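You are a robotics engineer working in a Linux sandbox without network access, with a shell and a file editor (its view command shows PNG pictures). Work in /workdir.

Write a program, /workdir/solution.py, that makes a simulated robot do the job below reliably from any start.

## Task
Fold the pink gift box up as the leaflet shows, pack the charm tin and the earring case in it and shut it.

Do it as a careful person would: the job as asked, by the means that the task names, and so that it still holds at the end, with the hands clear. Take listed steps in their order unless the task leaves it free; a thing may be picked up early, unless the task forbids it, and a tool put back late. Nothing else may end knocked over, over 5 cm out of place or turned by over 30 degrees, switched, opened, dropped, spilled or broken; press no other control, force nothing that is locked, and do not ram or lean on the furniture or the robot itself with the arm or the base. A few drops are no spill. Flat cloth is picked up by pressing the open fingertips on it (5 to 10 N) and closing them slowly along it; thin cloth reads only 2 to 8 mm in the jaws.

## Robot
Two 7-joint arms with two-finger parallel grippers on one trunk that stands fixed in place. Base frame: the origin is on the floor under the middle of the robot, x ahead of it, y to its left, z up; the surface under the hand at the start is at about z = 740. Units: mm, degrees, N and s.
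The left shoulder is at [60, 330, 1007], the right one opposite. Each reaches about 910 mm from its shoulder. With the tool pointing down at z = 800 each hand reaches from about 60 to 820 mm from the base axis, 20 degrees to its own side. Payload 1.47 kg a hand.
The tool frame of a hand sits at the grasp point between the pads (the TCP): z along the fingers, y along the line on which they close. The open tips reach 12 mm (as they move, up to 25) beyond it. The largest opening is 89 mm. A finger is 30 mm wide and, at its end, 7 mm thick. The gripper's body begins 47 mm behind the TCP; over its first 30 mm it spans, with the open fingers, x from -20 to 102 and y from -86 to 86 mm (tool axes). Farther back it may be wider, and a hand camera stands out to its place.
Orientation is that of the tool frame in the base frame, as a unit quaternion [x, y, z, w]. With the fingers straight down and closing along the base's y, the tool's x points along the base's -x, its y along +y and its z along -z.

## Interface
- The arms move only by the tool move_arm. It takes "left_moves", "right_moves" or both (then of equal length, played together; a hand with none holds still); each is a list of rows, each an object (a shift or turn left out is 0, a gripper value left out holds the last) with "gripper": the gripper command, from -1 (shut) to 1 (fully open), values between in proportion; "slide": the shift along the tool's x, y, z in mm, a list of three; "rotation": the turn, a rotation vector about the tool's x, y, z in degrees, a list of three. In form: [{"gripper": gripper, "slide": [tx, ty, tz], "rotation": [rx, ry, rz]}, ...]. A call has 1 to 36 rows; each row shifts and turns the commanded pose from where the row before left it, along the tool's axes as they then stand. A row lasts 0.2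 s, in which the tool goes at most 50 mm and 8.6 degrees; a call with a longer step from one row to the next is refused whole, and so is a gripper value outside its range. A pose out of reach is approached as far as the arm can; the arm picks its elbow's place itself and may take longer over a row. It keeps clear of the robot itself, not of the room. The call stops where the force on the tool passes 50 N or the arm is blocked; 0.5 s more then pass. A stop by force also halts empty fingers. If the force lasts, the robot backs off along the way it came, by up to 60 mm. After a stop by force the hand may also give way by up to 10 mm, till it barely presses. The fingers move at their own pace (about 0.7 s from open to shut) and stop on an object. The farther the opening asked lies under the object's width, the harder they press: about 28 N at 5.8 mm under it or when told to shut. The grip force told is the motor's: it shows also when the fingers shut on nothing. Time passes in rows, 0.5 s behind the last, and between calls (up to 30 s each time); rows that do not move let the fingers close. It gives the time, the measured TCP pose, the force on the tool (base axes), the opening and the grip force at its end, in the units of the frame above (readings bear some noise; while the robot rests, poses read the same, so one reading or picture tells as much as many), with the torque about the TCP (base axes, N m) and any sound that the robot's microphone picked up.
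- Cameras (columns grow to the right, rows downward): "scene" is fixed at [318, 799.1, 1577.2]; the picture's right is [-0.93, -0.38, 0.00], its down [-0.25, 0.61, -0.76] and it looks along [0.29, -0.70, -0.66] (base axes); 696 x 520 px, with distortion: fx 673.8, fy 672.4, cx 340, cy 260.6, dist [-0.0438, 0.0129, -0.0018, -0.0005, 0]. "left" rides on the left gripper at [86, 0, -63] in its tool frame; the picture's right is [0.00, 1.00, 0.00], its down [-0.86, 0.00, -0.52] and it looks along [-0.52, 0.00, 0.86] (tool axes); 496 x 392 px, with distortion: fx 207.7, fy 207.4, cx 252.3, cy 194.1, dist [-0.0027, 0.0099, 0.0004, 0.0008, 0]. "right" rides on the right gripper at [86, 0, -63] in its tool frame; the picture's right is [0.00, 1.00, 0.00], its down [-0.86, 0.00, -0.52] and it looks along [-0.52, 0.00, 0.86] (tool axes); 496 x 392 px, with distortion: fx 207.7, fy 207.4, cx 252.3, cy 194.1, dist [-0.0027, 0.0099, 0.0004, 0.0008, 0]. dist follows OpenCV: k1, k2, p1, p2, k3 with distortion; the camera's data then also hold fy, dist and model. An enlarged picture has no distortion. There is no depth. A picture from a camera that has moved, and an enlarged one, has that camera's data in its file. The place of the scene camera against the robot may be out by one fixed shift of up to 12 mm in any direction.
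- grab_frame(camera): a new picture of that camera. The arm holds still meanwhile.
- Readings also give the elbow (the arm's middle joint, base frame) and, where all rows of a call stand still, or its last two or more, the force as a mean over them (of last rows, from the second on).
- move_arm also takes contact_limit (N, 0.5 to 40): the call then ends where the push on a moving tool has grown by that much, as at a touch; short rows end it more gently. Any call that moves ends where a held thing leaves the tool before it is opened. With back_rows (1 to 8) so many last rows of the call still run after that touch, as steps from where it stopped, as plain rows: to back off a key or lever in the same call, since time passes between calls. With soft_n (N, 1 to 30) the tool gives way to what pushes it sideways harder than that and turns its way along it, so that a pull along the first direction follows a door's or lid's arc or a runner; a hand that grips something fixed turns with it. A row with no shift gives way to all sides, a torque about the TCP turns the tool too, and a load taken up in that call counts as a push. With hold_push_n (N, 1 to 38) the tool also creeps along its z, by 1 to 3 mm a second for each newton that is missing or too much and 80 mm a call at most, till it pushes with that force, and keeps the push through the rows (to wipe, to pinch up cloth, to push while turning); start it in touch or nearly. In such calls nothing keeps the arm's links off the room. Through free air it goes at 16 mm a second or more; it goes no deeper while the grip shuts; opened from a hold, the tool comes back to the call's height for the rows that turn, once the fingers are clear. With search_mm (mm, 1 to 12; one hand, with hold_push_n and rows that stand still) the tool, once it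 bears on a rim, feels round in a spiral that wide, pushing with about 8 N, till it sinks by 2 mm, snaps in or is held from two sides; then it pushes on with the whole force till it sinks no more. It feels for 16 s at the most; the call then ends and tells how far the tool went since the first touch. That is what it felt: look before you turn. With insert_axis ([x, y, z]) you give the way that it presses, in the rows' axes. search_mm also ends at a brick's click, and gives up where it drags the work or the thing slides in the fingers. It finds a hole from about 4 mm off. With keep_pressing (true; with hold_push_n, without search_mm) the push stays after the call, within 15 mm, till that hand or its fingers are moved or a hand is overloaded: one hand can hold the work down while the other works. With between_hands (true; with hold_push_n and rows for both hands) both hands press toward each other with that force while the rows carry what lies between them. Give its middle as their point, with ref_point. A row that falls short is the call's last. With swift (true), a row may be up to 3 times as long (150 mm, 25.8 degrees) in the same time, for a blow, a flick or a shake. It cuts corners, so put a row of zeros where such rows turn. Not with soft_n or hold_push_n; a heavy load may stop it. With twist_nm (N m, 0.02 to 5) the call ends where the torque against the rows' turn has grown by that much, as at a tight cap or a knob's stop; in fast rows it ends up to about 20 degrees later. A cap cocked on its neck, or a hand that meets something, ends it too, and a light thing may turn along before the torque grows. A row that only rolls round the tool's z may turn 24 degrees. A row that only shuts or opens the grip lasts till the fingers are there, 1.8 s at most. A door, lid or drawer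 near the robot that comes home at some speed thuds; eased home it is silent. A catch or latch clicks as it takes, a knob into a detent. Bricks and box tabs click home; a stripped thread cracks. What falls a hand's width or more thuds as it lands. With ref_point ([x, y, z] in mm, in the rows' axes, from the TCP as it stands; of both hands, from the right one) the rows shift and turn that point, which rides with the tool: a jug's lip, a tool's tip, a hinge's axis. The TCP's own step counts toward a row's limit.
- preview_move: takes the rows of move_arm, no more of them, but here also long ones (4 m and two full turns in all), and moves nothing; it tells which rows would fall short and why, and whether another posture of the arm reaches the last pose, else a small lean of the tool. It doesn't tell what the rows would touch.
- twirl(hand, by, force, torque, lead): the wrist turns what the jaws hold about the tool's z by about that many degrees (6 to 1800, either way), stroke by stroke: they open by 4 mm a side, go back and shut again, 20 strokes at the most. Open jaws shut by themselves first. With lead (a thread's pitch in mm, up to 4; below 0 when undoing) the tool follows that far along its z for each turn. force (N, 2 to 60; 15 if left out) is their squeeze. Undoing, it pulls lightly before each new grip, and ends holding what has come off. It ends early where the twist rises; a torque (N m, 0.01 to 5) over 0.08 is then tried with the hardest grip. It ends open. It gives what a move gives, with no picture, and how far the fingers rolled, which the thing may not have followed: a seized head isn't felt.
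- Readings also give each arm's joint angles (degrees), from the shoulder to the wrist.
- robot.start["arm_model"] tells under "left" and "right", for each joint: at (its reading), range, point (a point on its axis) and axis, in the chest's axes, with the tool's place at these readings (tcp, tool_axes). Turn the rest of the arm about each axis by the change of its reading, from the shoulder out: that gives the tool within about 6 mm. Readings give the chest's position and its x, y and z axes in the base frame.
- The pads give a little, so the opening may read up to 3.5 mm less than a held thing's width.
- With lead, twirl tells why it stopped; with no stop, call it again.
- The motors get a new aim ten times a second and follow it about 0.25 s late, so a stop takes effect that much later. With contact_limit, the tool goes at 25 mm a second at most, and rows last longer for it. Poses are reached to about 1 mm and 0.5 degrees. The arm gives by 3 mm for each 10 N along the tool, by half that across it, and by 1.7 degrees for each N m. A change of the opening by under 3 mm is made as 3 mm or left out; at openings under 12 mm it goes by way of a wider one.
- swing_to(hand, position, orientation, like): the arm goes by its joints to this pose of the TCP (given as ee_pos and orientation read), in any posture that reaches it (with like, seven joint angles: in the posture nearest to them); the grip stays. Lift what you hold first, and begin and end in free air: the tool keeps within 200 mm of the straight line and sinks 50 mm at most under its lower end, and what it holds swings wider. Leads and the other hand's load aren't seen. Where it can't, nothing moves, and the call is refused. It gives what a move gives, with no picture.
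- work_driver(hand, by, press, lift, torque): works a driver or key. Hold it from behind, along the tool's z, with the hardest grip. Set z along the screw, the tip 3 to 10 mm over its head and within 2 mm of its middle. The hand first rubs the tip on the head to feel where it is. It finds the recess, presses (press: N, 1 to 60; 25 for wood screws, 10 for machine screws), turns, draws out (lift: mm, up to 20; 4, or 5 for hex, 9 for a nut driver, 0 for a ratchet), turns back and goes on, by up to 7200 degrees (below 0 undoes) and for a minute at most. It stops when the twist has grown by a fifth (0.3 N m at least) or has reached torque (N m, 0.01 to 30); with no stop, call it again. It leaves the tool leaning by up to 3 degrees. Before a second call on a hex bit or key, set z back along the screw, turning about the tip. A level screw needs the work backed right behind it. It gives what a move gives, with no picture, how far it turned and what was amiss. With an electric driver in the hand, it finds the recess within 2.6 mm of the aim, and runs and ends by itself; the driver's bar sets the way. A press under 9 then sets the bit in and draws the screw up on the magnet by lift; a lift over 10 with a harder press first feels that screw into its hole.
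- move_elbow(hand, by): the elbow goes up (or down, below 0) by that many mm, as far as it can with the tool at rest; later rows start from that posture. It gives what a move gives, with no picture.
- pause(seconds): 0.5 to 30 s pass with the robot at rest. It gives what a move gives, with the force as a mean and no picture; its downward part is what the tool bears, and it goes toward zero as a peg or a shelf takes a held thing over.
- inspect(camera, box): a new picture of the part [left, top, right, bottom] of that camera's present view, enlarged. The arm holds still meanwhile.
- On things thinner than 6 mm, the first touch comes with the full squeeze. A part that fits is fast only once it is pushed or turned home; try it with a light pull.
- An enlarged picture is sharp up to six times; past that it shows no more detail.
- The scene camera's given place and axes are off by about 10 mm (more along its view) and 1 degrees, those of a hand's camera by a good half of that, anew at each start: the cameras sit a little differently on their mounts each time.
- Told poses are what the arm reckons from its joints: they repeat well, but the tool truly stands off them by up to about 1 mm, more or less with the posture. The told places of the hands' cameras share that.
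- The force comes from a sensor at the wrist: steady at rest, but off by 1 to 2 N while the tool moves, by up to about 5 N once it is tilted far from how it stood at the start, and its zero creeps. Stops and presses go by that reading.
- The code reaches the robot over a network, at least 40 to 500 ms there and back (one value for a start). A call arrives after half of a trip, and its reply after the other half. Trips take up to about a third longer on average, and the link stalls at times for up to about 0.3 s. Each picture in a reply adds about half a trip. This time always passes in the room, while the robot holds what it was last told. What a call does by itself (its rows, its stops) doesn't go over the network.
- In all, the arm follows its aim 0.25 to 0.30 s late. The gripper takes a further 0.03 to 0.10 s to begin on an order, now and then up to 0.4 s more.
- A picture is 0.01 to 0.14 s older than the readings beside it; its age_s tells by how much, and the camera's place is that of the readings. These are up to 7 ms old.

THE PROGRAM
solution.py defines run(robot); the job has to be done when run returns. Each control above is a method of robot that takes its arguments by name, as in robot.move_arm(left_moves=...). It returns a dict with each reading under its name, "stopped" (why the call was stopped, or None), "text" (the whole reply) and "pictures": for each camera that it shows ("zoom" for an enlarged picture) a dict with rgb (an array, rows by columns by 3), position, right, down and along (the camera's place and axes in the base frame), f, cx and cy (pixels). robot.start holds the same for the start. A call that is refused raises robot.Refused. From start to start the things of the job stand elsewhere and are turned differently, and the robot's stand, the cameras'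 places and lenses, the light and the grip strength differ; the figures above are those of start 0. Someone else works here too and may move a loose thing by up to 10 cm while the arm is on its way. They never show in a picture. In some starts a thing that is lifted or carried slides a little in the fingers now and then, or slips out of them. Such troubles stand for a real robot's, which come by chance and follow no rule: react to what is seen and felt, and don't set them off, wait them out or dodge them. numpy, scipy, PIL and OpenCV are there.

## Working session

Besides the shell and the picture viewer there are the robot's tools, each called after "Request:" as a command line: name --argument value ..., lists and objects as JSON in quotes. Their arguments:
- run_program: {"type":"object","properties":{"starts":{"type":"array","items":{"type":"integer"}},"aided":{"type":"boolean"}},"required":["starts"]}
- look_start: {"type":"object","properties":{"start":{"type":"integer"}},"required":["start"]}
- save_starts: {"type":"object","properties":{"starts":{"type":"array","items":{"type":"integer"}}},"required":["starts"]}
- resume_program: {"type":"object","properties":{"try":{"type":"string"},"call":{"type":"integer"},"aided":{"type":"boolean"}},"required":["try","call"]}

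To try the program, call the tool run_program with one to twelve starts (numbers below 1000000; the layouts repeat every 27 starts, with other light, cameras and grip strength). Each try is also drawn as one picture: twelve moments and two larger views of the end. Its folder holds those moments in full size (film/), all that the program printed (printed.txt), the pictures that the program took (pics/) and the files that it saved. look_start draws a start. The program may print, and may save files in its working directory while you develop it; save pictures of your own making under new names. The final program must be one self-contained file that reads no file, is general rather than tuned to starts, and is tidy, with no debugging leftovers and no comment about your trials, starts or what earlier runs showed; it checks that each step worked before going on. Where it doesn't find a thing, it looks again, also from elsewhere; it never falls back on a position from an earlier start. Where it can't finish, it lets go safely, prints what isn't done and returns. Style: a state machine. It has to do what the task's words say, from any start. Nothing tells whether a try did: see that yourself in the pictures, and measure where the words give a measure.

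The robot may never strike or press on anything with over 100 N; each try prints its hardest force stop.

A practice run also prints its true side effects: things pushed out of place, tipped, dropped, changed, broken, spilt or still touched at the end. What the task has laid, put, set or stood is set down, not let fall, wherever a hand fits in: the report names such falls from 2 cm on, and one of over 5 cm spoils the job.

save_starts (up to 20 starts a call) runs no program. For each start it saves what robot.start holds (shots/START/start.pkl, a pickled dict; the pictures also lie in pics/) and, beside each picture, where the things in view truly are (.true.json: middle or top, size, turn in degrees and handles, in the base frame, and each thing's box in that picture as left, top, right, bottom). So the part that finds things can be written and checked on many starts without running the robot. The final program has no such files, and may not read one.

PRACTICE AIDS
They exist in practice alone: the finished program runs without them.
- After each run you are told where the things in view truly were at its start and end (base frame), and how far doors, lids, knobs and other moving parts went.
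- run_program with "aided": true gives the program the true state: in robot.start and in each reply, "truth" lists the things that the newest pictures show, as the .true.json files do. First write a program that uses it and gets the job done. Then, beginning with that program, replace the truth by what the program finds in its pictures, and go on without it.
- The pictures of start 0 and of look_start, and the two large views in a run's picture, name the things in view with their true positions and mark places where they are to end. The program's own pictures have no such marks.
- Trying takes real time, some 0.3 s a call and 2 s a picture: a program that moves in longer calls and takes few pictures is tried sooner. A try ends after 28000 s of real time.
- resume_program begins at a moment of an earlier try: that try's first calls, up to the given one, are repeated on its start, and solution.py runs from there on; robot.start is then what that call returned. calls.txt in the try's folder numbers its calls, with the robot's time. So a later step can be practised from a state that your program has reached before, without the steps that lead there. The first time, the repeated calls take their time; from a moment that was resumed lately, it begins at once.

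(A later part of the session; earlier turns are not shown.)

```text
truly, at the end (base frame, mm): pink gift box middle [496.0, 13.0, 741.0], turned -87.0 degrees; charm tin middle [753.0, 349.0, 748.0], turned 38.0 degrees; pink gift box inside top [498.0, 13.0, 743.0], turned -87.0 degrees; pink gift box inner wall middle [364.0, 5.0, 792.0], turned to 1.3 degrees (shut 90.0, open 0.0); pink gift box wall top middle [386.0, 6.0, 774.0], turned to 1.2 degrees (shut 90.0, open 0.0); pink gift box left back ear middle [555.0, 78.0, 774.0], turned to 90.8 degrees (shut 90.0, open 0.0); pink gift box front wall middle [409.0, 8.0, 757.0], turned to 36.6 degrees (shut 90.0, open 0.0); pink gift box right back ear middle [562.0, -45.0, 774.0], turned to 91.3 degrees (shut 90.0, open 0.0); pink gift box right front ear middle [432.0, -52.0, 774.0], turned to 80.6 degrees (shut 90.0, open 0.0); pink gift box back wall middle [588.0, 18.0, 742.0], turned to 0.0 degrees (shut 90.0, open 0.0); pink gift box left side middle [491.0, 101.0, 766.0], turned to 73.5 degrees (shut 90.0, open 0.0); pink gift box left front ear middle [423.0, 70.0, 774.0], turned to 78.2 degrees (shut 90.0, open 0.0); pink gift box right side middle [501.0, -76.0, 766.0], turned to 73.2 degrees (shut 90.0, open 0.0); pink gift box lid middle [675.0, 23.0, 742.0], turned to -0.0 degrees (shut 90.0, open 0.0); pink gift box left lid wing middle [672.0, 119.0, 742.0], turned to 0.2 degrees (shut 90.0, open 0.0); pink gift box right lid wing middle [684.0, -72.0, 742.0], turned to 0.2 degrees (shut 90.0, open 0.0)
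truly, parts that move: pink gift box left side turns from 90 (shut) to 0 (open) degrees: -0 at the start, -0.1 to 136.2 on the way, 73.5 at the end; pink gift box left back ear turns from 90 (shut) to 0 (open) degrees: 0 at the start, -3.4 to 172 on the way, 90.8 at the end; pink gift box left front ear turns from 90 (shut) to 0 (open) degrees: -0 at the start, -3.4 to 149.5 on the way, 78.2 at the end; pink gift box left lid wing turns from 90 (shut) to 0 (open) degrees: 0 at the start, 0 to 0.3 on the way, 0.2 at the end; pink gift box lid flap turns from 90 (shut) to 0 (open) degrees: 0 at the start, 0 to 0.2 on the way, 0.2 at the end; pink gift box lid turns from 90 (shut) to 0 (open) degrees: -0 at the start, -0.1 to 0.1 on the way, -0 at the end; pink gift box right lid wing turns from 90 (shut) to 0 (open) degrees: 0 at the start, 0 to 0.2 on the way, 0.2 at the end; pink gift box back wall turns from 90 (shut) to 0 (open) degrees: -0 at the start, -0.1 to 0.4 on the way, 0 at the end
log 101
EXC KeyError('done')

start 13: the program ran to its end; ended at 414 s after 183 calls; force stops 0; side effects: none; picture: runs/074_start13/film.png
truly, at the start (base frame, mm): pink gift box middle [460.0, -52.0, 741.0], turned -76.0 degrees; charm tin middle [513.0, 204.0, 748.0], turned -74.0 degrees; pink gift box inside top [461.0, -51.0, 743.0], turned -76.0 degrees; earring case middle [527.0, -331.0, 748.0], turned 77.0 degrees; pink gift box right back ear middle [574.0, -134.0, 741.0], turned to 0.0 degrees (shut 90.0, open 0.0); pink gift box right side middle [485.0, -156.0, 741.0], turned to -0.0 degrees (shut 90.0, open 0.0); pink gift box right lid wing middle [659.0, -103.0, 741.0], turned to 0.0 degrees (shut 90.0, open 0.0); pink gift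 box left side middle [435.0, 52.0, 741.0], turned to -0.0 degrees (shut 90.0, open 0.0); pink gift box left front ear middle [345.0, 31.0, 741.0], turned to -0.0 degrees (shut 90.0, open 0.0); pink gift box right front ear middle [395.0, -178.0, 741.0], turned to -0.0 degrees (shut 90.0, open 0.0); pink gift box left back ear middle [524.0, 74.0, 741.0], turned to 0.0 degrees (shut 90.0, open 0.0); pink gift box back wall middle [549.0, -30.0, 741.0], turned to -0.0 degrees (shut 90.0, open 0.0); pink gift box front wall middle [370.0, -73.0, 741.0], turned to -0.0 degrees (shut 90.0, open 0.0); pink gift box lid middle [634.0, -10.0, 741.0], turned to -0.0 degrees (shut 90.0, open 0.0); pink gift box wall top middle [342.0, -80.0, 741.0], turned to -0.0 degrees (shut 90.0, open 0.0); pink gift box inner wall middle [314.0, -87.0, 741.0], turned to -0.0 degrees (shut 90.0, open 0.0)
truly, at the end (base frame, mm): pink gift box middle [442.0, 9.0, 741.0], turned -89.0 degrees; charm tin middle [551.0, 379.0, 748.0], turned -75.0 degrees; pink gift box inside top [443.0, 9.0, 743.0], turned -89.0 degrees; pink gift box inner wall middle [309.0, 6.0, 792.0], turned to 1.3 degrees (shut 90.0, open 0.0); pink gift box wall top middle [331.0, 7.0, 774.0], turned to 1.2 degrees (shut 90.0, open 0.0); pink gift box front wall middle [355.0, 7.0, 757.0], turned to 36.4 degrees (shut 90.0, open 0.0); pink gift box left back ear middle [503.0, 72.0, 774.0], turned to 90.7 degrees (shut 90.0, open 0.0); pink gift box right back ear middle [506.0, -52.0, 774.0], turned to 90.5 degrees (shut 90.0, open 0.0); pink gift box right front ear middle [375.0, -54.0, 774.0], turned to 79.6 degrees (shut 90.0, open 0.0); pink gift box back wall middle [534.0, 11.0, 742.0], turned to 0.0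 degrees (shut 90.0, open 0.0); pink gift box left front ear middle [372.0, 69.0, 774.0], turned to 79.7 degrees (shut 90.0, open 0.0); pink gift box left side middle [440.0, 98.0, 766.0], turned to 72.6 degrees (shut 90.0, open 0.0); pink gift box right side middle [444.0, -80.0, 766.0], turned to 72.6 degrees (shut 90.0, open 0.0); pink gift box lid middle [621.0, 13.0, 742.0], turned to -0.0 degrees (shut 90.0, open 0.0); pink gift box left lid wing middle [622.0, 109.0, 742.0], turned to 0.0 degrees (shut 90.0, open 0.0); pink gift box right lid wing middle [626.0, -83.0, 742.0], turned to 0.0 degrees (shut 90.0, open 0.0)
truly, parts that move: pink gift box right back ear turns from 90 (shut) to 0 (open) degrees: 0 at the start, -2.6 to 171.8 on the way, 90.5 at the end; pink gift box right side turns from 90 (shut) to 0 (open) degrees: -0 at the start, -0 to 135.8 on the way, 72.6 at the end; pink gift box right lid wing turns from 90 (shut) to 0 (open) degrees: 0 at the start, 0 to 0 on the way, 0 at the end; pink gift box left side turns from 90 (shut) to 0 (open) degrees: -0 at the start, -0.1 to 135.5 on the way, 72.6 at the end; pink gift box left front ear turns from 90 (shut) to 0 (open) degrees: -0 at the start, -2.1 to 152.6 on the way, 79.7 at the end; pink gift box right front ear turns from 90 (shut) to 0 (open) degrees: -0 at the start, -2.6 to 152.8 on the way, 79.6 at the end; pink gift box left back ear turns from 90 (shut) to 0 (open) degrees: 0 at the start, -2.1 to 172 on the way, 90.7 at the end; pink gift box back wall turns from 90 (shut) to 0 (open) degrees: -0 at the start, -0 to 0.2 on the way, 0 at the end
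log 103
EXC KeyError('done')

start 16: the program ran to its end; ended at 540 s after 232 calls; force stops 0; side effects: none; picture: runs/074_start16/film.png
truly, at the start (base frame, mm): pink gift box middle [497.0, 69.0, 741.0], turned 81.0 degrees; charm tin middle [507.0, 309.0, 748.0], turned 31.0 degrees; pink gift box inside top [495.0, 70.0, 743.0], turned 81.0 degrees; earring case middle [503.0, -259.0, 748.0], turned -161.0 degrees; pink gift box right back ear middle [424.0, 190.0, 741.0], turned to 0.0 degrees (shut 90.0, open 0.0); pink gift box right side middle [514.0, 175.0, 741.0], turned to -0.0 degrees (shut 90.0, open 0.0); pink gift box right lid wing middle [333.0, 193.0, 741.0], turned to 0.0 degrees (shut 90.0, open 0.0); pink gift box back wall middle [406.0, 84.0, 741.0], turned to -0.0 degrees (shut 90.0, open 0.0); pink gift box right front ear middle [605.0, 160.0, 741.0], turned to -0.0 degrees (shut 90.0, open 0.0); pink gift box lid middle [320.0, 98.0, 741.0], turned to -0.0 degrees (shut 90.0, open 0.0); pink gift box left side middle [480.0, -37.0, 741.0], turned to -0.0 degrees (shut 90.0, open 0.0); pink gift box front wall middle [588.0, 54.0, 741.0], turned to -0.0 degrees (shut 90.0, open 0.0); pink gift box left back ear middle [389.0, -22.0, 741.0], turned to 0.0 degrees (shut 90.0, open 0.0); pink gift box wall top middle [617.0, 50.0, 741.0], turned to 0.0 degrees (shut 90.0, open 0.0); pink gift box left front ear middle [571.0, -51.0, 741.0], turned to -0.0 degrees (shut 90.0, open 0.0); pink gift box lid flap middle [239.0, 111.0, 741.0], turned to -0.0 degrees (shut 90.0, open 0.0)
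truly, at the end (base frame, mm): pink gift box middle [447.0, 13.0, 741.0], turned -87.0 degrees; charm tin middle [552.0, 379.0, 748.0], turned 30.0 degrees; pink gift box inside top [448.0, 13.0, 743.0], turned -87.0 degrees; pink gift box inner wall middle [316.0, 6.0, 794.0], turned to 1.3 degrees (shut 90.0, open 0.0); pink gift box wall top middle [338.0, 7.0, 776.0], turned to 1.3 degrees (shut 90.0, open 0.0); pink gift box left back ear middle [506.0, 79.0, 774.0], turned to 91.0 degrees (shut 90.0, open 0.0); pink gift box front wall middle [360.0, 8.0, 757.0], turned to 38.5 degrees (shut 90.0, open 0.0); pink gift box right back ear middle [513.0, -45.0, 774.0], turned to 90.7 degrees (shut 90.0, open 0.0); pink gift box right front ear middle [382.0, -52.0, 774.0], turned to 80.1 degrees (shut 90.0, open 0.0); pink gift box back wall middle [539.0, 18.0, 742.0], turned to 0.0 degrees (shut 90.0, open 0.0); pink gift box left side middle [442.0, 102.0, 766.0], turned to 72.3 degrees (shut 90.0, open 0.0); pink gift box left front ear middle [377.0, 71.0, 775.0], turned to 82.7 degrees (shut 90.0, open 0.0); pink gift box right side middle [452.0, -76.0, 766.0], turned to 73.3 degrees (shut 90.0, open 0.0); pink gift box lid middle [626.0, 23.0, 742.0], turned to -0.0 degrees (shut 90.0, open 0.0); pink gift box left lid wing middle [623.0, 119.0, 742.0], turned to 0.4 degrees (shut 90.0, open 0.0); pink gift box right lid wing middle [634.0, -73.0, 742.0], turned to 0.2 degrees (shut 90.0, open 0.0)
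truly, parts that move: pink gift box right back ear turns from 90 (shut) to 0 (open) degrees: 0 at the start, -4.4 to 172 on the way, 90.7 at the end; pink gift box right side turns from 90 (shut) to 0 (open) degrees: -0 at the start, -0 to 136.8 on the way, 73.3 at the end; pink gift box right lid wing turns from 90 (shut) to 0 (open) degrees: 0 at the start, 0 to 0.3 on the way, 0.2 at the end; pink gift box back wall turns from 90 (shut) to 0 (open) degrees: -0 at the start, -0.1 to 0.1 on the way, 0 at the end; pink gift box right front ear turns from 90 (shut) to 0 (open) degrees: -0 at the start, -4.4 to 152.7 on the way, 80.1 at the end; pink gift box lid turns from 90 (shut) to 0 (open) degrees: -0 at the start, -0.1 to 0.1 on the way, -0 at the end; pink gift box left side turns from 90 (shut) to 0 (open) degrees: -0 at the start, -0 to 134.9 on the way, 72.3 at the end; pink gift box front wall turns from 90 (shut) to 0 (open) degrees: -0 at the start, -0 to 88.5 on the way, 38.5 at the end
log 106
EXC KeyError('done')
```

```bash
cd /workdir; ls; wc -l src/*.py
```

```text
__pycache__
data
dev.py
devrun.py
estat.py
exp.txt
exp1.py
exp2.py
exp_22.txt
exp_49.txt
exp_76.txt
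exp_roll.py
final.py
final_065.py
final_071.py
jl
jstat.py
kin.py
lg
lib.py
logs
looks.py
mont.py
my
p1.py
p2.py
pic.py
pics
rect.py
replay.py
runs
sfun.sh
shots
sm
solution.py
solution_devstub.py
src
src_ctx6
src_ctx7
src_ctx8
src_ctx9
start0
state
steps.py
sub.py
t1.py
t10.py
t11.py
t12.py
t13.py
t14.py
t15.py
t16.py
t17.py
t18.py
t19.py
t2.py
t20.py
t21.py
t22.py
t23.py
t24.py
t25.py
t26.py
t27.py
t3.py
t4.py
t5.py
t6.py
t7.py
t8.py
t9.py
unused.py
   67 src/a_head.py
  172 src/b_arms.py
   97 src/c_box.py
  301 src/d_vision.py
  151 src/e_bench.py
  333 src/f_fold.py
  196 src/g_carry.py
  385 src/h_job.py
 1702 total
```

```bash
cd /workdir; cat solution.py; cat devrun.py; cat sfun.sh; cat sm
```

```text
exec(open('/workdir/devrun.py').read())
DROPS={1:([(108,3),(75,3)],[-93,-55]),2:([(95,3),(65,3)],[-70,-45]),3:([(85,3),(80,3)],[-76,-62]),4:([(90,3),(70,3)],[-82,-50]),
       5:([(100,3),(60,3)],[-88,-58]),6:([(82,3)],[-100,-66]),7:([(75,3)],[-73,-40]),10:([(104,3),(78,3)],[-85,-64])}
def ears(robot):
    def bear(s):
        T=s.robot.T
        for dx in (0,3,-3,5,-5,7,-7,9,-9):
            b=T['box']; true=Box(*b['centre'][:2],s.box.yaw,s.box.folds); s.box=true.moved(*(true.axes@X*dx)[:2])
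            try: Job.bear_on_back_ears(s)
            except Trouble as e: s.robot.say('TROUBLE',e)
            s.tag(f'trial {dx} {s.box.x:.1f} {s.box.y:.1f} {s.box.yaw:.1f}',LEFT); s.view(LEFT); s.view(RIGHT)
            s.arms.shift(LEFT,Z*60,step=10); s.tag('after')
        raise KeyError('done')
    Dev.bear_on_back_ears=bear; devrun(robot)
def run(robot):
    if this_start() not in DROPS: return ears(robot)
    tin,case=DROPS[this_start()]; todo={TIN:list(tin),CASE:[(-31,y) for y in case]}
    def carry_to(s,hand,point,height,axes=None):
        item=s.in_hand[hand]
        if height==66 and axes is not None and todo[item]:
            at=todo[item].pop(0); Job.carry_to(s,hand,s.box.place((*at,0)),66,axes)
            s.robot.say('   !! DROP',item.name,at); s.arms.grip(hand,WIDE); s.arms.grip(hand,SHUT); s.check_grip(hand)
        return Job.carry_to(s,hand,point,height,axes)
    Dev.carry_to=carry_to
    devrun(robot)
# dev wrapper: exec'd by solution.py
import inspect,glob,time,pickle,os,traceback
for f in sorted(glob.glob('/workdir/src/[a-z]_*.py')): exec(compile(open(f).read(),f,'exec'))
np.set_printoptions(precision=1,suppress=True,linewidth=200)
SHORT=lambda n:'LID' if n=='lid' else ''.join(w[0] for w in n.replace('lid ','').split()).upper()
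class Spy:
    def __init__(s,r): s.r=r; s.start=r.start; s.Refused=r.Refused; s.n=0; s.T={}; s.take(r.start); s.log=[]
    def take(s,x):
        if isinstance(x,dict):
            for t in x.get('truth') or []: s.T[t['name'].replace('pink gift box','').strip() or 'box']=t
        return x
    def __getattr__(s,k):
        def f(**kw):
            if k=='move_arm' and s.cut:
                for fn in list(s.inject):
                    if s.inject[fn]==1 and any(f.function==fn for f in inspect.stack(0)): kw={a:(b[:s.cut] if a.endswith('_moves') else b) for a,b in kw.items()}
            s.n+=1; x=s.take(getattr(s.r,k)(**kw))
            if 'left_joint angles' in x and k not in('grab_frame',):
                fn=[f.function for f in inspect.stack(0) if f.filename.endswith(('f_fold.py','g_carry.py','h_job.py','e_bench.py'))]
                with open(s.logname.replace('logs','jl'),'a') as f:
                    for h in HANDS:
                        if k=='move_arm' and h+'_moves' not in kw or kw.get('hand',h)!=h: continue
                        print(s.n,h[0],*['%.0f'%v for v in x[h+'_joint angles']],'|',*['%.0f'%v for v in x[h+'_elbow']],'|','<'.join(fn[:3]),file=f)
            if x.get('stopped'): s.say('   stop',x['stopped'][:60])
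            for l in x['text'].split('\n'):
                if 'heard' in l or 'out of reach' in l: s.say('   !!',l[:120])
            if s.watch and k=='move_arm' and any(f.function in s.watch for f in inspect.stack(0)):
                s.job.arms.reading=x; s.job.tag('  . g%.0f'%x['right_gripper_force' if 'right_moves' in kw else 'left_gripper_force'],'left' if 'left_moves' in kw else 'right')
            if k=='move_arm':
                names=[f.function for f in inspect.stack(0)]
                for fn in list(s.inject):
                    if fn in names:
                        s.inject[fn]-=1
                        if s.inject[fn]==0:
                            del s.inject[fn]; s.say('   !! INJECT',fn); x=dict(x,stopped='passed its limit (injected)')
            return x
        return f
    watch=(); inject={}; cut=0
    def say(s,*a):
        with open(s.logname,'a') as f: print(s.n,*a,file=f)
    def angles(s): return {SHORT(k):t['now'] for k,t in s.T.items() if 'now' in t}
class Dev(Job):
    stop_at=None
    def tag(s,t,h=None):
        T=s.robot.T; o=t
        if h and s.box: o+=f" {h[0]}{s.box.local(s.arms.tip(h))} F{s.arms.force(h)@s.box.axes} oF{s.arms.force(OTHER[h])@s.box.axes} w{s.arms.width(h)}"
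        if 'box' in T and s.box:
            b=T['box']; A=s.robot.angles(); o+=f" | true {b['centre']} {b['yaw']} err{-s.box.local(b['centre'])[:2]} {wrap(s.box.yaw-b['yaw']):.1f} "
            o+=' '.join(f"{SHORT(n)}={A[SHORT(n)]:.0f}/{v:.0f}" for n,v in s.box.folds.items() if SHORT(n) in A and (abs(v)>2 or abs(A[SHORT(n)])>2))
        elif s.box: o+=f" | ({s.box.x:.0f},{s.box.y:.0f},{s.box.yaw:.1f}) "+' '.join(f"{SHORT(n)}={v:.0f}" for n,v in s.box.folds.items() if abs(v)>2)
        s.robot.say(o)
def traced(name):
    def f(s,*a,**k):
        try: r=getattr(Job,name)(s,*a,**k)
        except Trouble as e: s.tag(f'{name} TROUBLE {e}'); raise
        h=a[0] if a and isinstance(a[0],str) and a[0] in HANDS else 'left' if name in('bear_on_back_ears','press_tabs_home','lift_lid_by_flap','crease_back_wall','lower_lid','tuck_flap','press_lid_flush') else 'right' if name in('crease_front_wall','bend_wall_top','raise_curled_wall','pinch_inner_wall','press','carry_by_front_wall') else None
        x=''
        if name=='look': h=None; x=f' {s.share:.2f}'
        if name in('take','set_down','stroke','search'): x=str([(it.name[:5],s.seen[it].p[:2],round(s.seen[it].misfit,1),s.robot.T.get(it.name,{}).get('centre')) for it in s.seen])
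        if name=='offset_in_hand': x=str(r)
        if name=='survey': x=f' P1 {s.folding_place.x} {s.mounts["left"]} {s.mounts["right"]}'
        if name in STATES:
            x+=' -> '+(r.__name__ if r else 'END')
            if r: s.save(r.__name__)
        s.tag(('== ' if name in STATES else '')+name+x,h)
        if name in STATES and r and r.__name__==s.stop_at: return None
        return r
    f.__name__=name; return f
STATES=[n for n,v in vars(Job).items() if callable(v) and n in 'survey clear_space place_blank fold_sides fold_ears roll_front_wall lock_tabs fold_wings turn_box fold_flap raise_back_wall pack_tin pack_case check_contents shut_lid'.split()]
for n in STATES+[n for n in 'look press lift_edge sweep sweep_ear stand_sides crease_front_wall bear_on_back_ears bend_wall_top raise_curled_wall pinch_inner_wall press_tabs_home carry_by_front_wall lift_lid_by_flap crease_back_wall lower_lid tuck_flap press_lid_flush take set_down offset_in_hand search recover stroke stroke_into_place'.split() if hasattr(Job,n)]: setattr(Dev,n,traced(n))
_fit=fit
def fit(*a,**k):
    r=_fit(*a,**k); Dev.share=r[1]; return r
def _pack(v):
    if isinstance(v,Box): return ('BOX',v.x,v.y,v.yaw,v.folds)
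    if isinstance(v,Item): return ('ITEM',v.name)
    if isinstance(v,Sighting): return ('SIGHT',*v)
    if isinstance(v,Pose): return ('POSE',*v)
    if isinstance(v,dict): return {_pack(k):_pack(x) for k,x in v.items()}
    if isinstance(v,set): return {_pack(x) for x in v}
    return v
def _unpack(v):
    if isinstance(v,tuple) and v and isinstance(v[0],str):
        if v[0]=='BOX': return Box(*v[1:])
        if v[0]=='ITEM': return TIN if v[1]==TIN.name else CASE
        if v[0]=='SIGHT': return Sighting(*v[1:])
        if v[0]=='POSE': return Pose(*v[1:])
    if isinstance(v,dict): return {_unpack(k):_unpack(x) for k,x in v.items()}
    if isinstance(v,set): return {_unpack(x) for x in v}
    return v
def key(r): return '%.1f_%.0f_%.0f'%(r['time_s'],r['left_ee_pos'][0],r['right_ee_pos'][1])
def save(s,state):
    d={k:_pack(v) for k,v in vars(s).items() if k not in('robot','arms') and not callable(v)}
    pickle.dump((state,d,_pack(s.arms.aim),s.robot.n,s.robot.start.get('arm_model')),open(f'/workdir/state/{s.robot.name}_{s.robot.n}.pkl','wb'))
Dev.save=save
def begin(robot,resume=None):
    spy=Spy(robot); n=len(glob.glob('/workdir/logs/*'))
    while True:
        try: os.close(os.open(f'/workdir/logs/{n:03d}.txt',os.O_CREAT|os.O_EXCL)); break
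        except FileExistsError: n+=1
    spy.name=f'{n:03d}'; spy.logname=f'/workdir/logs/{n:03d}.txt'; print('log',spy.name); spy.say(os.getcwd(),time.ctime())
    first='survey'
    if resume:
        spy.start=dict(robot.start); extra=0
        if 'left_ee_pos' not in spy.start: spy.start.update(robot.pause(seconds=0.5)); extra=1
    if isinstance(resume,list):
        def dist(r):
            aim=_unpack(pickle.load(open(f'/workdir/state/{r}.pkl','rb'))[2]); return sum(np.linalg.norm(aim[h].p-spy.start[h+'_ee_pos']) for h in HANDS)
        resume=min(resume,key=dist); spy.say('resume',resume)
    if resume:
        first,d,aim,spy.n,am=pickle.load(open(f'/workdir/state/{resume}.pkl','rb'))
        spy.n+=extra
        spy.start['arm_model']=am
    j=Dev(spy); spy.job=j
    if resume: vars(j).update({k:_unpack(v) for k,v in d.items()}); j.arms.aim=_unpack(aim)
    return j,first
def devrun(robot,resume=None,stop_at=None,watch=(),inject={}):
    j,first=begin(robot,resume); j.robot.inject=dict(inject.get(int(os.getcwd().split('start')[-1]),{})); first={'pack':'pack_tin'}.get(first,first); j.robot.cut=j.robot.inject.pop('cut',0); j.robot.watch=watch; j.stop_at=stop_at
    try: j.run(getattr(j,first))
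    except Exception as e: j.robot.say(traceback.format_exc()[-900:]); print('EXC',repr(e)[:200])
    j.tag('end t=%.0f %s'%(j.arms.reading['time_s'],time.ctime()))
def short_reach(limit):
    take=Dev.take
    def f(s,*a):
        global FULL_REACH
        FULL_REACH=limit
        try: return take(s,*a)
        finally: FULL_REACH=700.0
    Dev.take=f
def this_start(): return int(os.getcwd().split('start')[-1])
S () 
{ 
    sed -E 's/ (FW|WT|IW|RS|LS|RFE|LFE|RBE|LBE)=(8[5-9]|9[0-4])\/(8[5-9]|9[0-4])//g; s/array//g; s/\[ +/[/g; s/ +/ /g' | cut -c1-${1:-230}
}
#!/bin/bash
# summary of logs
for n in "$@"; do f=logs/$(printf %03d $((10#$n))).txt; echo "--- $n $(head -1 $f)"; grep -E 'TROUBLE|!!|Traceback|Error|end t|stop .*(passed|blocked)' $f | sed 's/true \[[^]]*\]//' | sed -E 's/ (FW|WT|IW|RS|LS|RFE|LFE|RBE|LBE)=(88|89|90|91)\/(89|90|91)//g; s/array//g; s/\[ +/[/g; s/ +/ /g'| cut -c1-210; done
```

```bash
cd /workdir; cat src/a_head.py src/b_arms.py src/c_box.py
```

```text
"""Fold the pink gift box, pack the charm tin and the earring case, and shut it.

The job is a state machine (class Job). Each state looks at the box with a hand camera, does one
step of the leaflet, and checks the result before it names the next state.

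Box frame: origin under the middle of the base, +x to the right side wall, +y to the lid, z up.
Units are mm, degrees and N.
"""
import re
from collections import Counter, namedtuple
from itertools import product

import cv2
import numpy as np
from scipy.spatial.transform import Rotation

X, Y, Z = np.eye(3)
TABLE = 740.0
LEFT, RIGHT = 'left', 'right'
HANDS = (LEFT, RIGHT)
OTHER = {LEFT: RIGHT, RIGHT: LEFT}
SHOULDER = {LEFT: np.array([60.0, 330.0, 1007.0]), RIGHT: np.array([60.0, -330.0, 1007.0])}
OUTWARD = {LEFT: Y, RIGHT: -Y}


class Trouble(Exception):
    """A step did not go as it should."""


# ---------------------------------------------------------------------------------- geometry

def unit(v):
    return np.asarray(v, float) / np.linalg.norm(v)


def cos_sin(angle):
    return np.array([np.cos(np.radians(angle)), np.sin(np.radians(angle))])


def turn_about(axis, angle):
    return Rotation.from_rotvec(unit(axis) * np.radians(angle)).as_matrix()


def turn_z(angle):
    c, s = cos_sin(angle)
    return np.array([[c, -s, 0], [s, c, 0], [0, 0, 1]])


def wrap(angle):
    return (angle + 180) % 360 - 180


def bearing(v):
    return np.degrees(np.arctan2(v[1], v[0]))


def level(v):
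    return np.array([v[0], v[1], 0.0])


def downward(camera, lean=(0, 0)):
    """Tool axes: fingers down, camera toward `camera`, hand leaning by `lean` (degrees in x, y)."""
    x = unit(level(camera))
    axes = np.column_stack([x, np.cross(-Z, x), -Z])
    angle = np.hypot(lean[0], lean[1])
    return turn_about(np.cross(Z, level(lean)), angle) @ axes if angle else axes


# -------------------------------------------------------------------------------------- arms

SHUT, WIDE = 0.0, 88.7
WRIST_BEHIND_TCP, FULL_REACH = 247.0, 700.0
Pose = namedtuple('Pose', 'p axes opening', defaults=(None, None, None))
STILL = [Pose()]


def finger_reach(opening):
    """How far the fingertips stand beyond the TCP."""
    return np.interp(opening, [0, 20, 40, 60, 75, WIDE], [24.5, 25.2, 23.9, 20.8, 16.9, 12])


def wrist_distance(hand, pose):
    return np.linalg.norm(pose.p - pose.axes[:, 2] * WRIST_BEHIND_TCP - SHOULDER[hand])


def elbow_up_joints(model, chest, pose):
    """Joint angles for a pose, with the elbow over the line from the shoulder to the wrist."""
    at, limits = np.radians(model['at']), np.radians(model['range'])
    points, axes = np.array(model['point']) + chest, np.array(model['axis'])

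    def forward(q):
        turn, shift, joints = np.eye(3), np.zeros(3), []
        for point, axis, change in zip(points, axes, q - at):
            joints.append((turn @ point + shift, turn @ axis))
            own = Rotation.from_rotvec(axis * change).as_matrix()
            shift, turn = shift + turn @ (point - own @ point), turn @ own
        return turn @ (model['tcp'] + chest) + shift, turn @ np.array(model['tool_axes']).T, joints

    heading = np.radians(bearing(pose.p - points[0])) * axes[0][2]
    q = np.array([heading, 0.3, 0, 1.8, 0, 1.1, 0])
    for _ in range(100):
        p, tool, joints = forward(q)
        error = np.r_[(pose.p - p) / 300, Rotation.from_matrix(pose.axes @ tool.T).as_rotvec()]
        slope = np.array([np.r_[np.cross(axis, p - point) / 300, axis] for point, axis in joints]).T
        slope[:, 2] = 0
        change = slope.T @ np.linalg.solve(slope @ slope.T + 1e-4 * np.eye(6), error)
        q = np.clip(q + change / max(1, np.abs(change).max() / 0.4), *limits.T)
    return np.degrees(q).tolist()


class Arms:
    """Moves the hands through poses in the base frame and keeps the newest readings."""

    def __init__(self, robot):
        self.robot = robot
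        self.reading = robot.start
        self.aim = {hand: self.pose(hand) for hand in HANDS}
        self.clicks = 0

    def pose(self, hand):
        axes = Rotation.from_quat(self.reading[hand + '_orientation']).as_matrix()
        return Pose(np.array(self.reading[hand + '_ee_pos'], float), axes)

    def width(self, hand):
        return self.reading[hand + '_width']

    def grips(self, hand):
        return self.width(hand) > 1 and self.reading[hand + '_gripper_force'] > 5

    def force(self, hand):
        return np.array(self.reading.get(hand + '_mean force', self.reading[hand + '_ft_force']))

    def tip(self, hand):
        p, axes, _ = self.pose(hand)
        return p + axes[:, 2] * finger_reach(self.width(hand))

    def settle(self, hand):
        """Take the measured pose for the commanded one; the hand must bear no load."""
        self.aim[hand] = self.pose(hand)

    def _call(self, control, **arguments):
        self.reading = getattr(self.robot, control)(**arguments)
        for heard in re.findall(r'heard:.*', self.reading['text']):
            self.clicks += heard.count('click')
        return self.reading

    def _interpolate(self, paths, step, turn_step):
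        """Each hand's poses row by row, with no row longer than `step` and `turn_step`."""
        rows = {hand: [self.aim[hand]] for hand in paths}
        for i in range(max(map(len, paths.values()))):
            legs, count = {}, 1
            for hand, path in paths.items():
                start, goal = rows[hand][-1], path[min(i, len(path) - 1)]
                shift = np.zeros(3) if goal.p is None else goal.p - start.p
                end_axes = start.axes if goal.axes is None else goal.axes
                turn = Rotation.from_matrix(start.axes.T @ end_axes).as_rotvec()
                legs[hand] = start, shift, turn, goal.opening
                count = max(count, np.linalg.norm(shift) / step, np.degrees(np.linalg.norm(turn)) / turn_step)
            for hand, (start, shift, turn, opening) in legs.items():
                for part in np.linspace(0, 1, int(np.ceil(count)) + 1)[1:]:
                    axes = start.axes @ Rotation.from_rotvec(turn * part).as_matrix()
                    rows[hand].append(Pose(start.p + shift * part, axes, opening))
        return rows

    @staticmethod
    def _row(start, end):
        row = {'slide': (start.axes.T @ (end.p - start.p)).tolist(),
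               'rotation': Rotation.from_matrix(start.axes.T @ end.axes).as_rotvec(degrees=True).tolist()}
        if end.opening is not None:
            row['gripper'] = float(np.clip(2 * end.opening / WIDE - 1, -1, 1))
        return row

    def move_both(self, paths, step=40, turn=8, touch=None, push=None, carrying=False):
        """Follow the paths, keeping up a `push` if given. False if a `touch`, or the loss of a load, ended them."""
        rows = self._interpolate(paths, step, turn)
        options = {'contact_limit': touch} if touch else {'hold_push_n': push} if push else {}
        while (count := min(36, len(next(iter(rows.values()))) - 1)) > 0:
            moves = {hand + '_moves': [self._row(*poses[i:i + 2]) for i in range(count)]
                     for hand, poses in rows.items()}
            reply = self._call('move_arm', **moves, **options)
            stop, short = reply['stopped'], 'out of reach' in reply['text']
            if not stop and not short:
                rows = {hand: poses[count:] for hand, poses in rows.items()}
                self.aim.update({hand: Pose(*poses[0][:2]) for hand, poses in rows.items()})
                continue
            idle = {hand: [aim] for hand, aim in self.aim.items() if hand not in rows}
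            for hand in HANDS if stop else rows:
                self.settle(hand)
            if short:
                raise Trouble('a pose is out of reach')
            if 'left the tool' in stop and not carrying:
                done = re.search(r'row (\d+)', stop)
                done = int(done.group(1)) if done else count
                rest = {hand: poses[done:] for hand, poses in rows.items()}
                return self.move_both({**idle, **rest}, step, turn, touch, push)
            if 'left the tool' in stop or (touch and 'passed its limit' not in stop):
                return False
            raise Trouble('the arm was stopped: ' + stop)
        return True

    def move(self, hand, path, **options):
        return self.move_both({hand: path}, **options)

    def shift(self, hand, by, **options):
        return self.move(hand, [Pose(self.aim[hand].p + by)] + STILL * 2, **options)

    def grip(self, hand, opening):
        return self.move(hand, [Pose(opening=opening)] * 3)

    def travel(self, hand, goal, height, down=False):
        """Go up, across with the fingertips at least `height` over the table, and down if asked."""
        def lifted(pose):
            tip = pose.p + pose.axes[:, 2] * finger_reach(SHUT)
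            p = pose.p + Z * max(0, TABLE + height - tip[2])
            too_far = wrist_distance(hand, Pose(p, pose.axes)) - max(FULL_REACH, wrist_distance(hand, pose))
            return p + unit(level(SHOULDER[hand] - p)) * max(0, too_far)

        def roll(pose):
            return wrap(bearing(pose.axes[:, 0]) - bearing(pose.p - SHOULDER[hand]))

        start = self.aim[hand]
        path = [Pose(lifted(start))]
        turn = roll(goal) - roll(start)
        if abs(turn) > 120:
            path.append(Pose((lifted(start) + lifted(goal)) / 2, turn_z(turn / 2) @ start.axes))
        path.append(goal._replace(p=lifted(goal)))
        self.move(hand, path + ([goal] if down else []) + STILL)

    def swing(self, hand, goal, like=None):
        """Go by the joints to a pose in free air, in the elbow-up posture unless `like` gives another."""
        start = self.robot.start
        like = like or elbow_up_joints(start['arm_model'][hand], np.array(start['chest position']), goal)
        reply = self._call('swing_to', hand=hand, position=goal.p.tolist(), like=like,
                           orientation=Rotation.from_matrix(goal.axes).as_quat().tolist())
        self.settle(hand)
        if reply['stopped']:
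            raise Trouble('the arm was stopped: ' + reply['stopped'])


# ----------------------------------------------------------------------------------- the box

CARD = 2.7
HALF_WIDTH, HALF_DEPTH, WALL = 81.45, 66.5, 51.15
EAR_HINGE, WALL_TOP, INNER_WALL, LID, FLAP = 63.15, 6.75, 49.6, 122.95, 43.5
WING_HINGE, WING_MIDDLE, TAB = 77.05, 194.0, 45.0
SIDE = {RIGHT: 1, LEFT: -1}
Panel = namedtuple('Panel', 'parent hinge outward outline')


def _panels():
    """The panels of the flat blank, each after the one that it is hinged to."""
    def both_halves(*corners):
        return np.array(corners + tuple((-x, y) for x, y in corners[::-1]), float)

    front, back = -HALF_DEPTH - WALL, HALF_DEPTH + WALL
    inner, flap = front - WALL_TOP, back + LID
    panels = {
        'base': Panel(None, X, X, both_halves((80.1, -HALF_DEPTH), (80.1, HALF_DEPTH))),
        'front wall': Panel('base', -Y * HALF_DEPTH, -Y, both_halves((82.8, front - 1), (82.8, -HALF_DEPTH))),
        'wall top': Panel('front wall', Y * front, -Y, both_halves((79, inner), (79, front))),
        'inner wall': Panel('wall top', Y * inner, -Y, both_halves(
            (27, -174), (29, -177), (61, -177), (63, -174), (75.5, -174), (79, inner))),
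        'back wall': Panel('base', Y * HALF_DEPTH, Y, both_halves((HALF_WIDTH, HALF_DEPTH), (HALF_WIDTH, back))),
        'lid': Panel('back wall', Y * back, Y, both_halves((75.7, back), (75.7, flap))),
        'flap': Panel('lid', Y * flap, Y, both_halves((72.5, flap), (61, flap + FLAP)))}
    side = np.array([(HALF_WIDTH, -64), (132.7, -64), (132.7, 64), (HALF_WIDTH, 64)])
    ears = {end: np.array([(84.7, EAR_HINGE), (131, EAR_HINGE), (131, tip - 19.5), (121, tip), (84.7, tip)]) * (1, y)
            for end, y, tip in (('front', -1, 123.5), ('back', 1, 121.8))}
    wing = np.array([(WING_HINGE, 123.5), (85, 125.5), (94, 131), (103.5, 141.5), (109.5, 151), (120.2, 171.3),
                     (120.2, 217.5), (WING_HINGE, 234.5)])
    for name, x in SIDE.items():
        panels[name + ' side'] = Panel('base', X * x * HALF_WIDTH, X * x, side * (x, 1))
        panels[name + ' wing'] = Panel('lid', X * x * WING_HINGE, X * x, wing * (x, 1))
        for end, y in (('front', -1), ('back', 1)):
            panels[f'{name} {end} ear'] = Panel(name + ' side', Y * y * EAR_HINGE, Y * y, ears[end] * (x, 1))
    return panels


PANELS = _panels()


class Box:
    """Where the box stands and how far each of its panels is folded."""

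    def __init__(self, x, y, yaw, folds=None):
        self.x, self.y, self.yaw = x, y, yaw
        self.folds = dict(folds or dict.fromkeys(PANELS, 0.0))
        self.origin, self.axes = np.array([x, y, TABLE]), turn_z(yaw)

    def moved(self, dx=0, dy=0, turn=0):
        return Box(self.x + dx, self.y + dy, wrap(self.yaw + turn), self.folds)

    def folded(self, folds):
        return Box(self.x, self.y, self.yaw, {**self.folds, **folds})

    def is_near(self, other, shift, turn):
        return np.linalg.norm(self.origin - other.origin) < shift and abs(wrap(self.yaw - other.yaw)) < turn

    def lid_rise(self):
        """The angle at which the lid's end stands over the back wall's hinge."""
        wall = self.folds['back wall']
        return bearing(WALL * cos_sin(wall) + LID * cos_sin(wall + self.folds['lid']))

    def place(self, points):
        return self.origin + np.asarray(points, float) @ self.axes.T

    def local(self, points):
        return (np.asarray(points, float) - self.origin) @ self.axes

    def pose(self, tip, axes, opening=SHUT):
        """The tool's pose with its fingertips at `tip`; both are given in the box frame."""
        axes = self.axes @ axes
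        return Pose(self.place(tip) - axes[:, 2] * finger_reach(opening), axes, opening)

    def frames(self):
        """For each panel, the turn and shift that take points of the flat blank to their places."""
        frames = {None: (self.axes, self.origin)}
        for name, panel in PANELS.items():
            turn, shift = frames[panel.parent]
            own = turn_about((panel.outward[1], -panel.outward[0], 0), self.folds[name])
            hinge = panel.hinge + Z * CARD / 2
            frames[name] = turn @ own, shift + turn @ (hinge - own @ hinge)
        del frames[None]
        return frames

    def faces(self, eye):
        """For each panel, the corners of the face that is turned toward `eye`, flat and in place."""
        faces = {}
        for name, (turn, shift) in self.frames().items():
            outline = PANELS[name].outline
            inner_face = (eye - shift) @ turn[:, 2] > CARD / 2
            flat = np.column_stack([outline, np.full(len(outline), CARD * inner_face)])
            faces[name] = flat, flat @ turn.T + shift
        return faces
```

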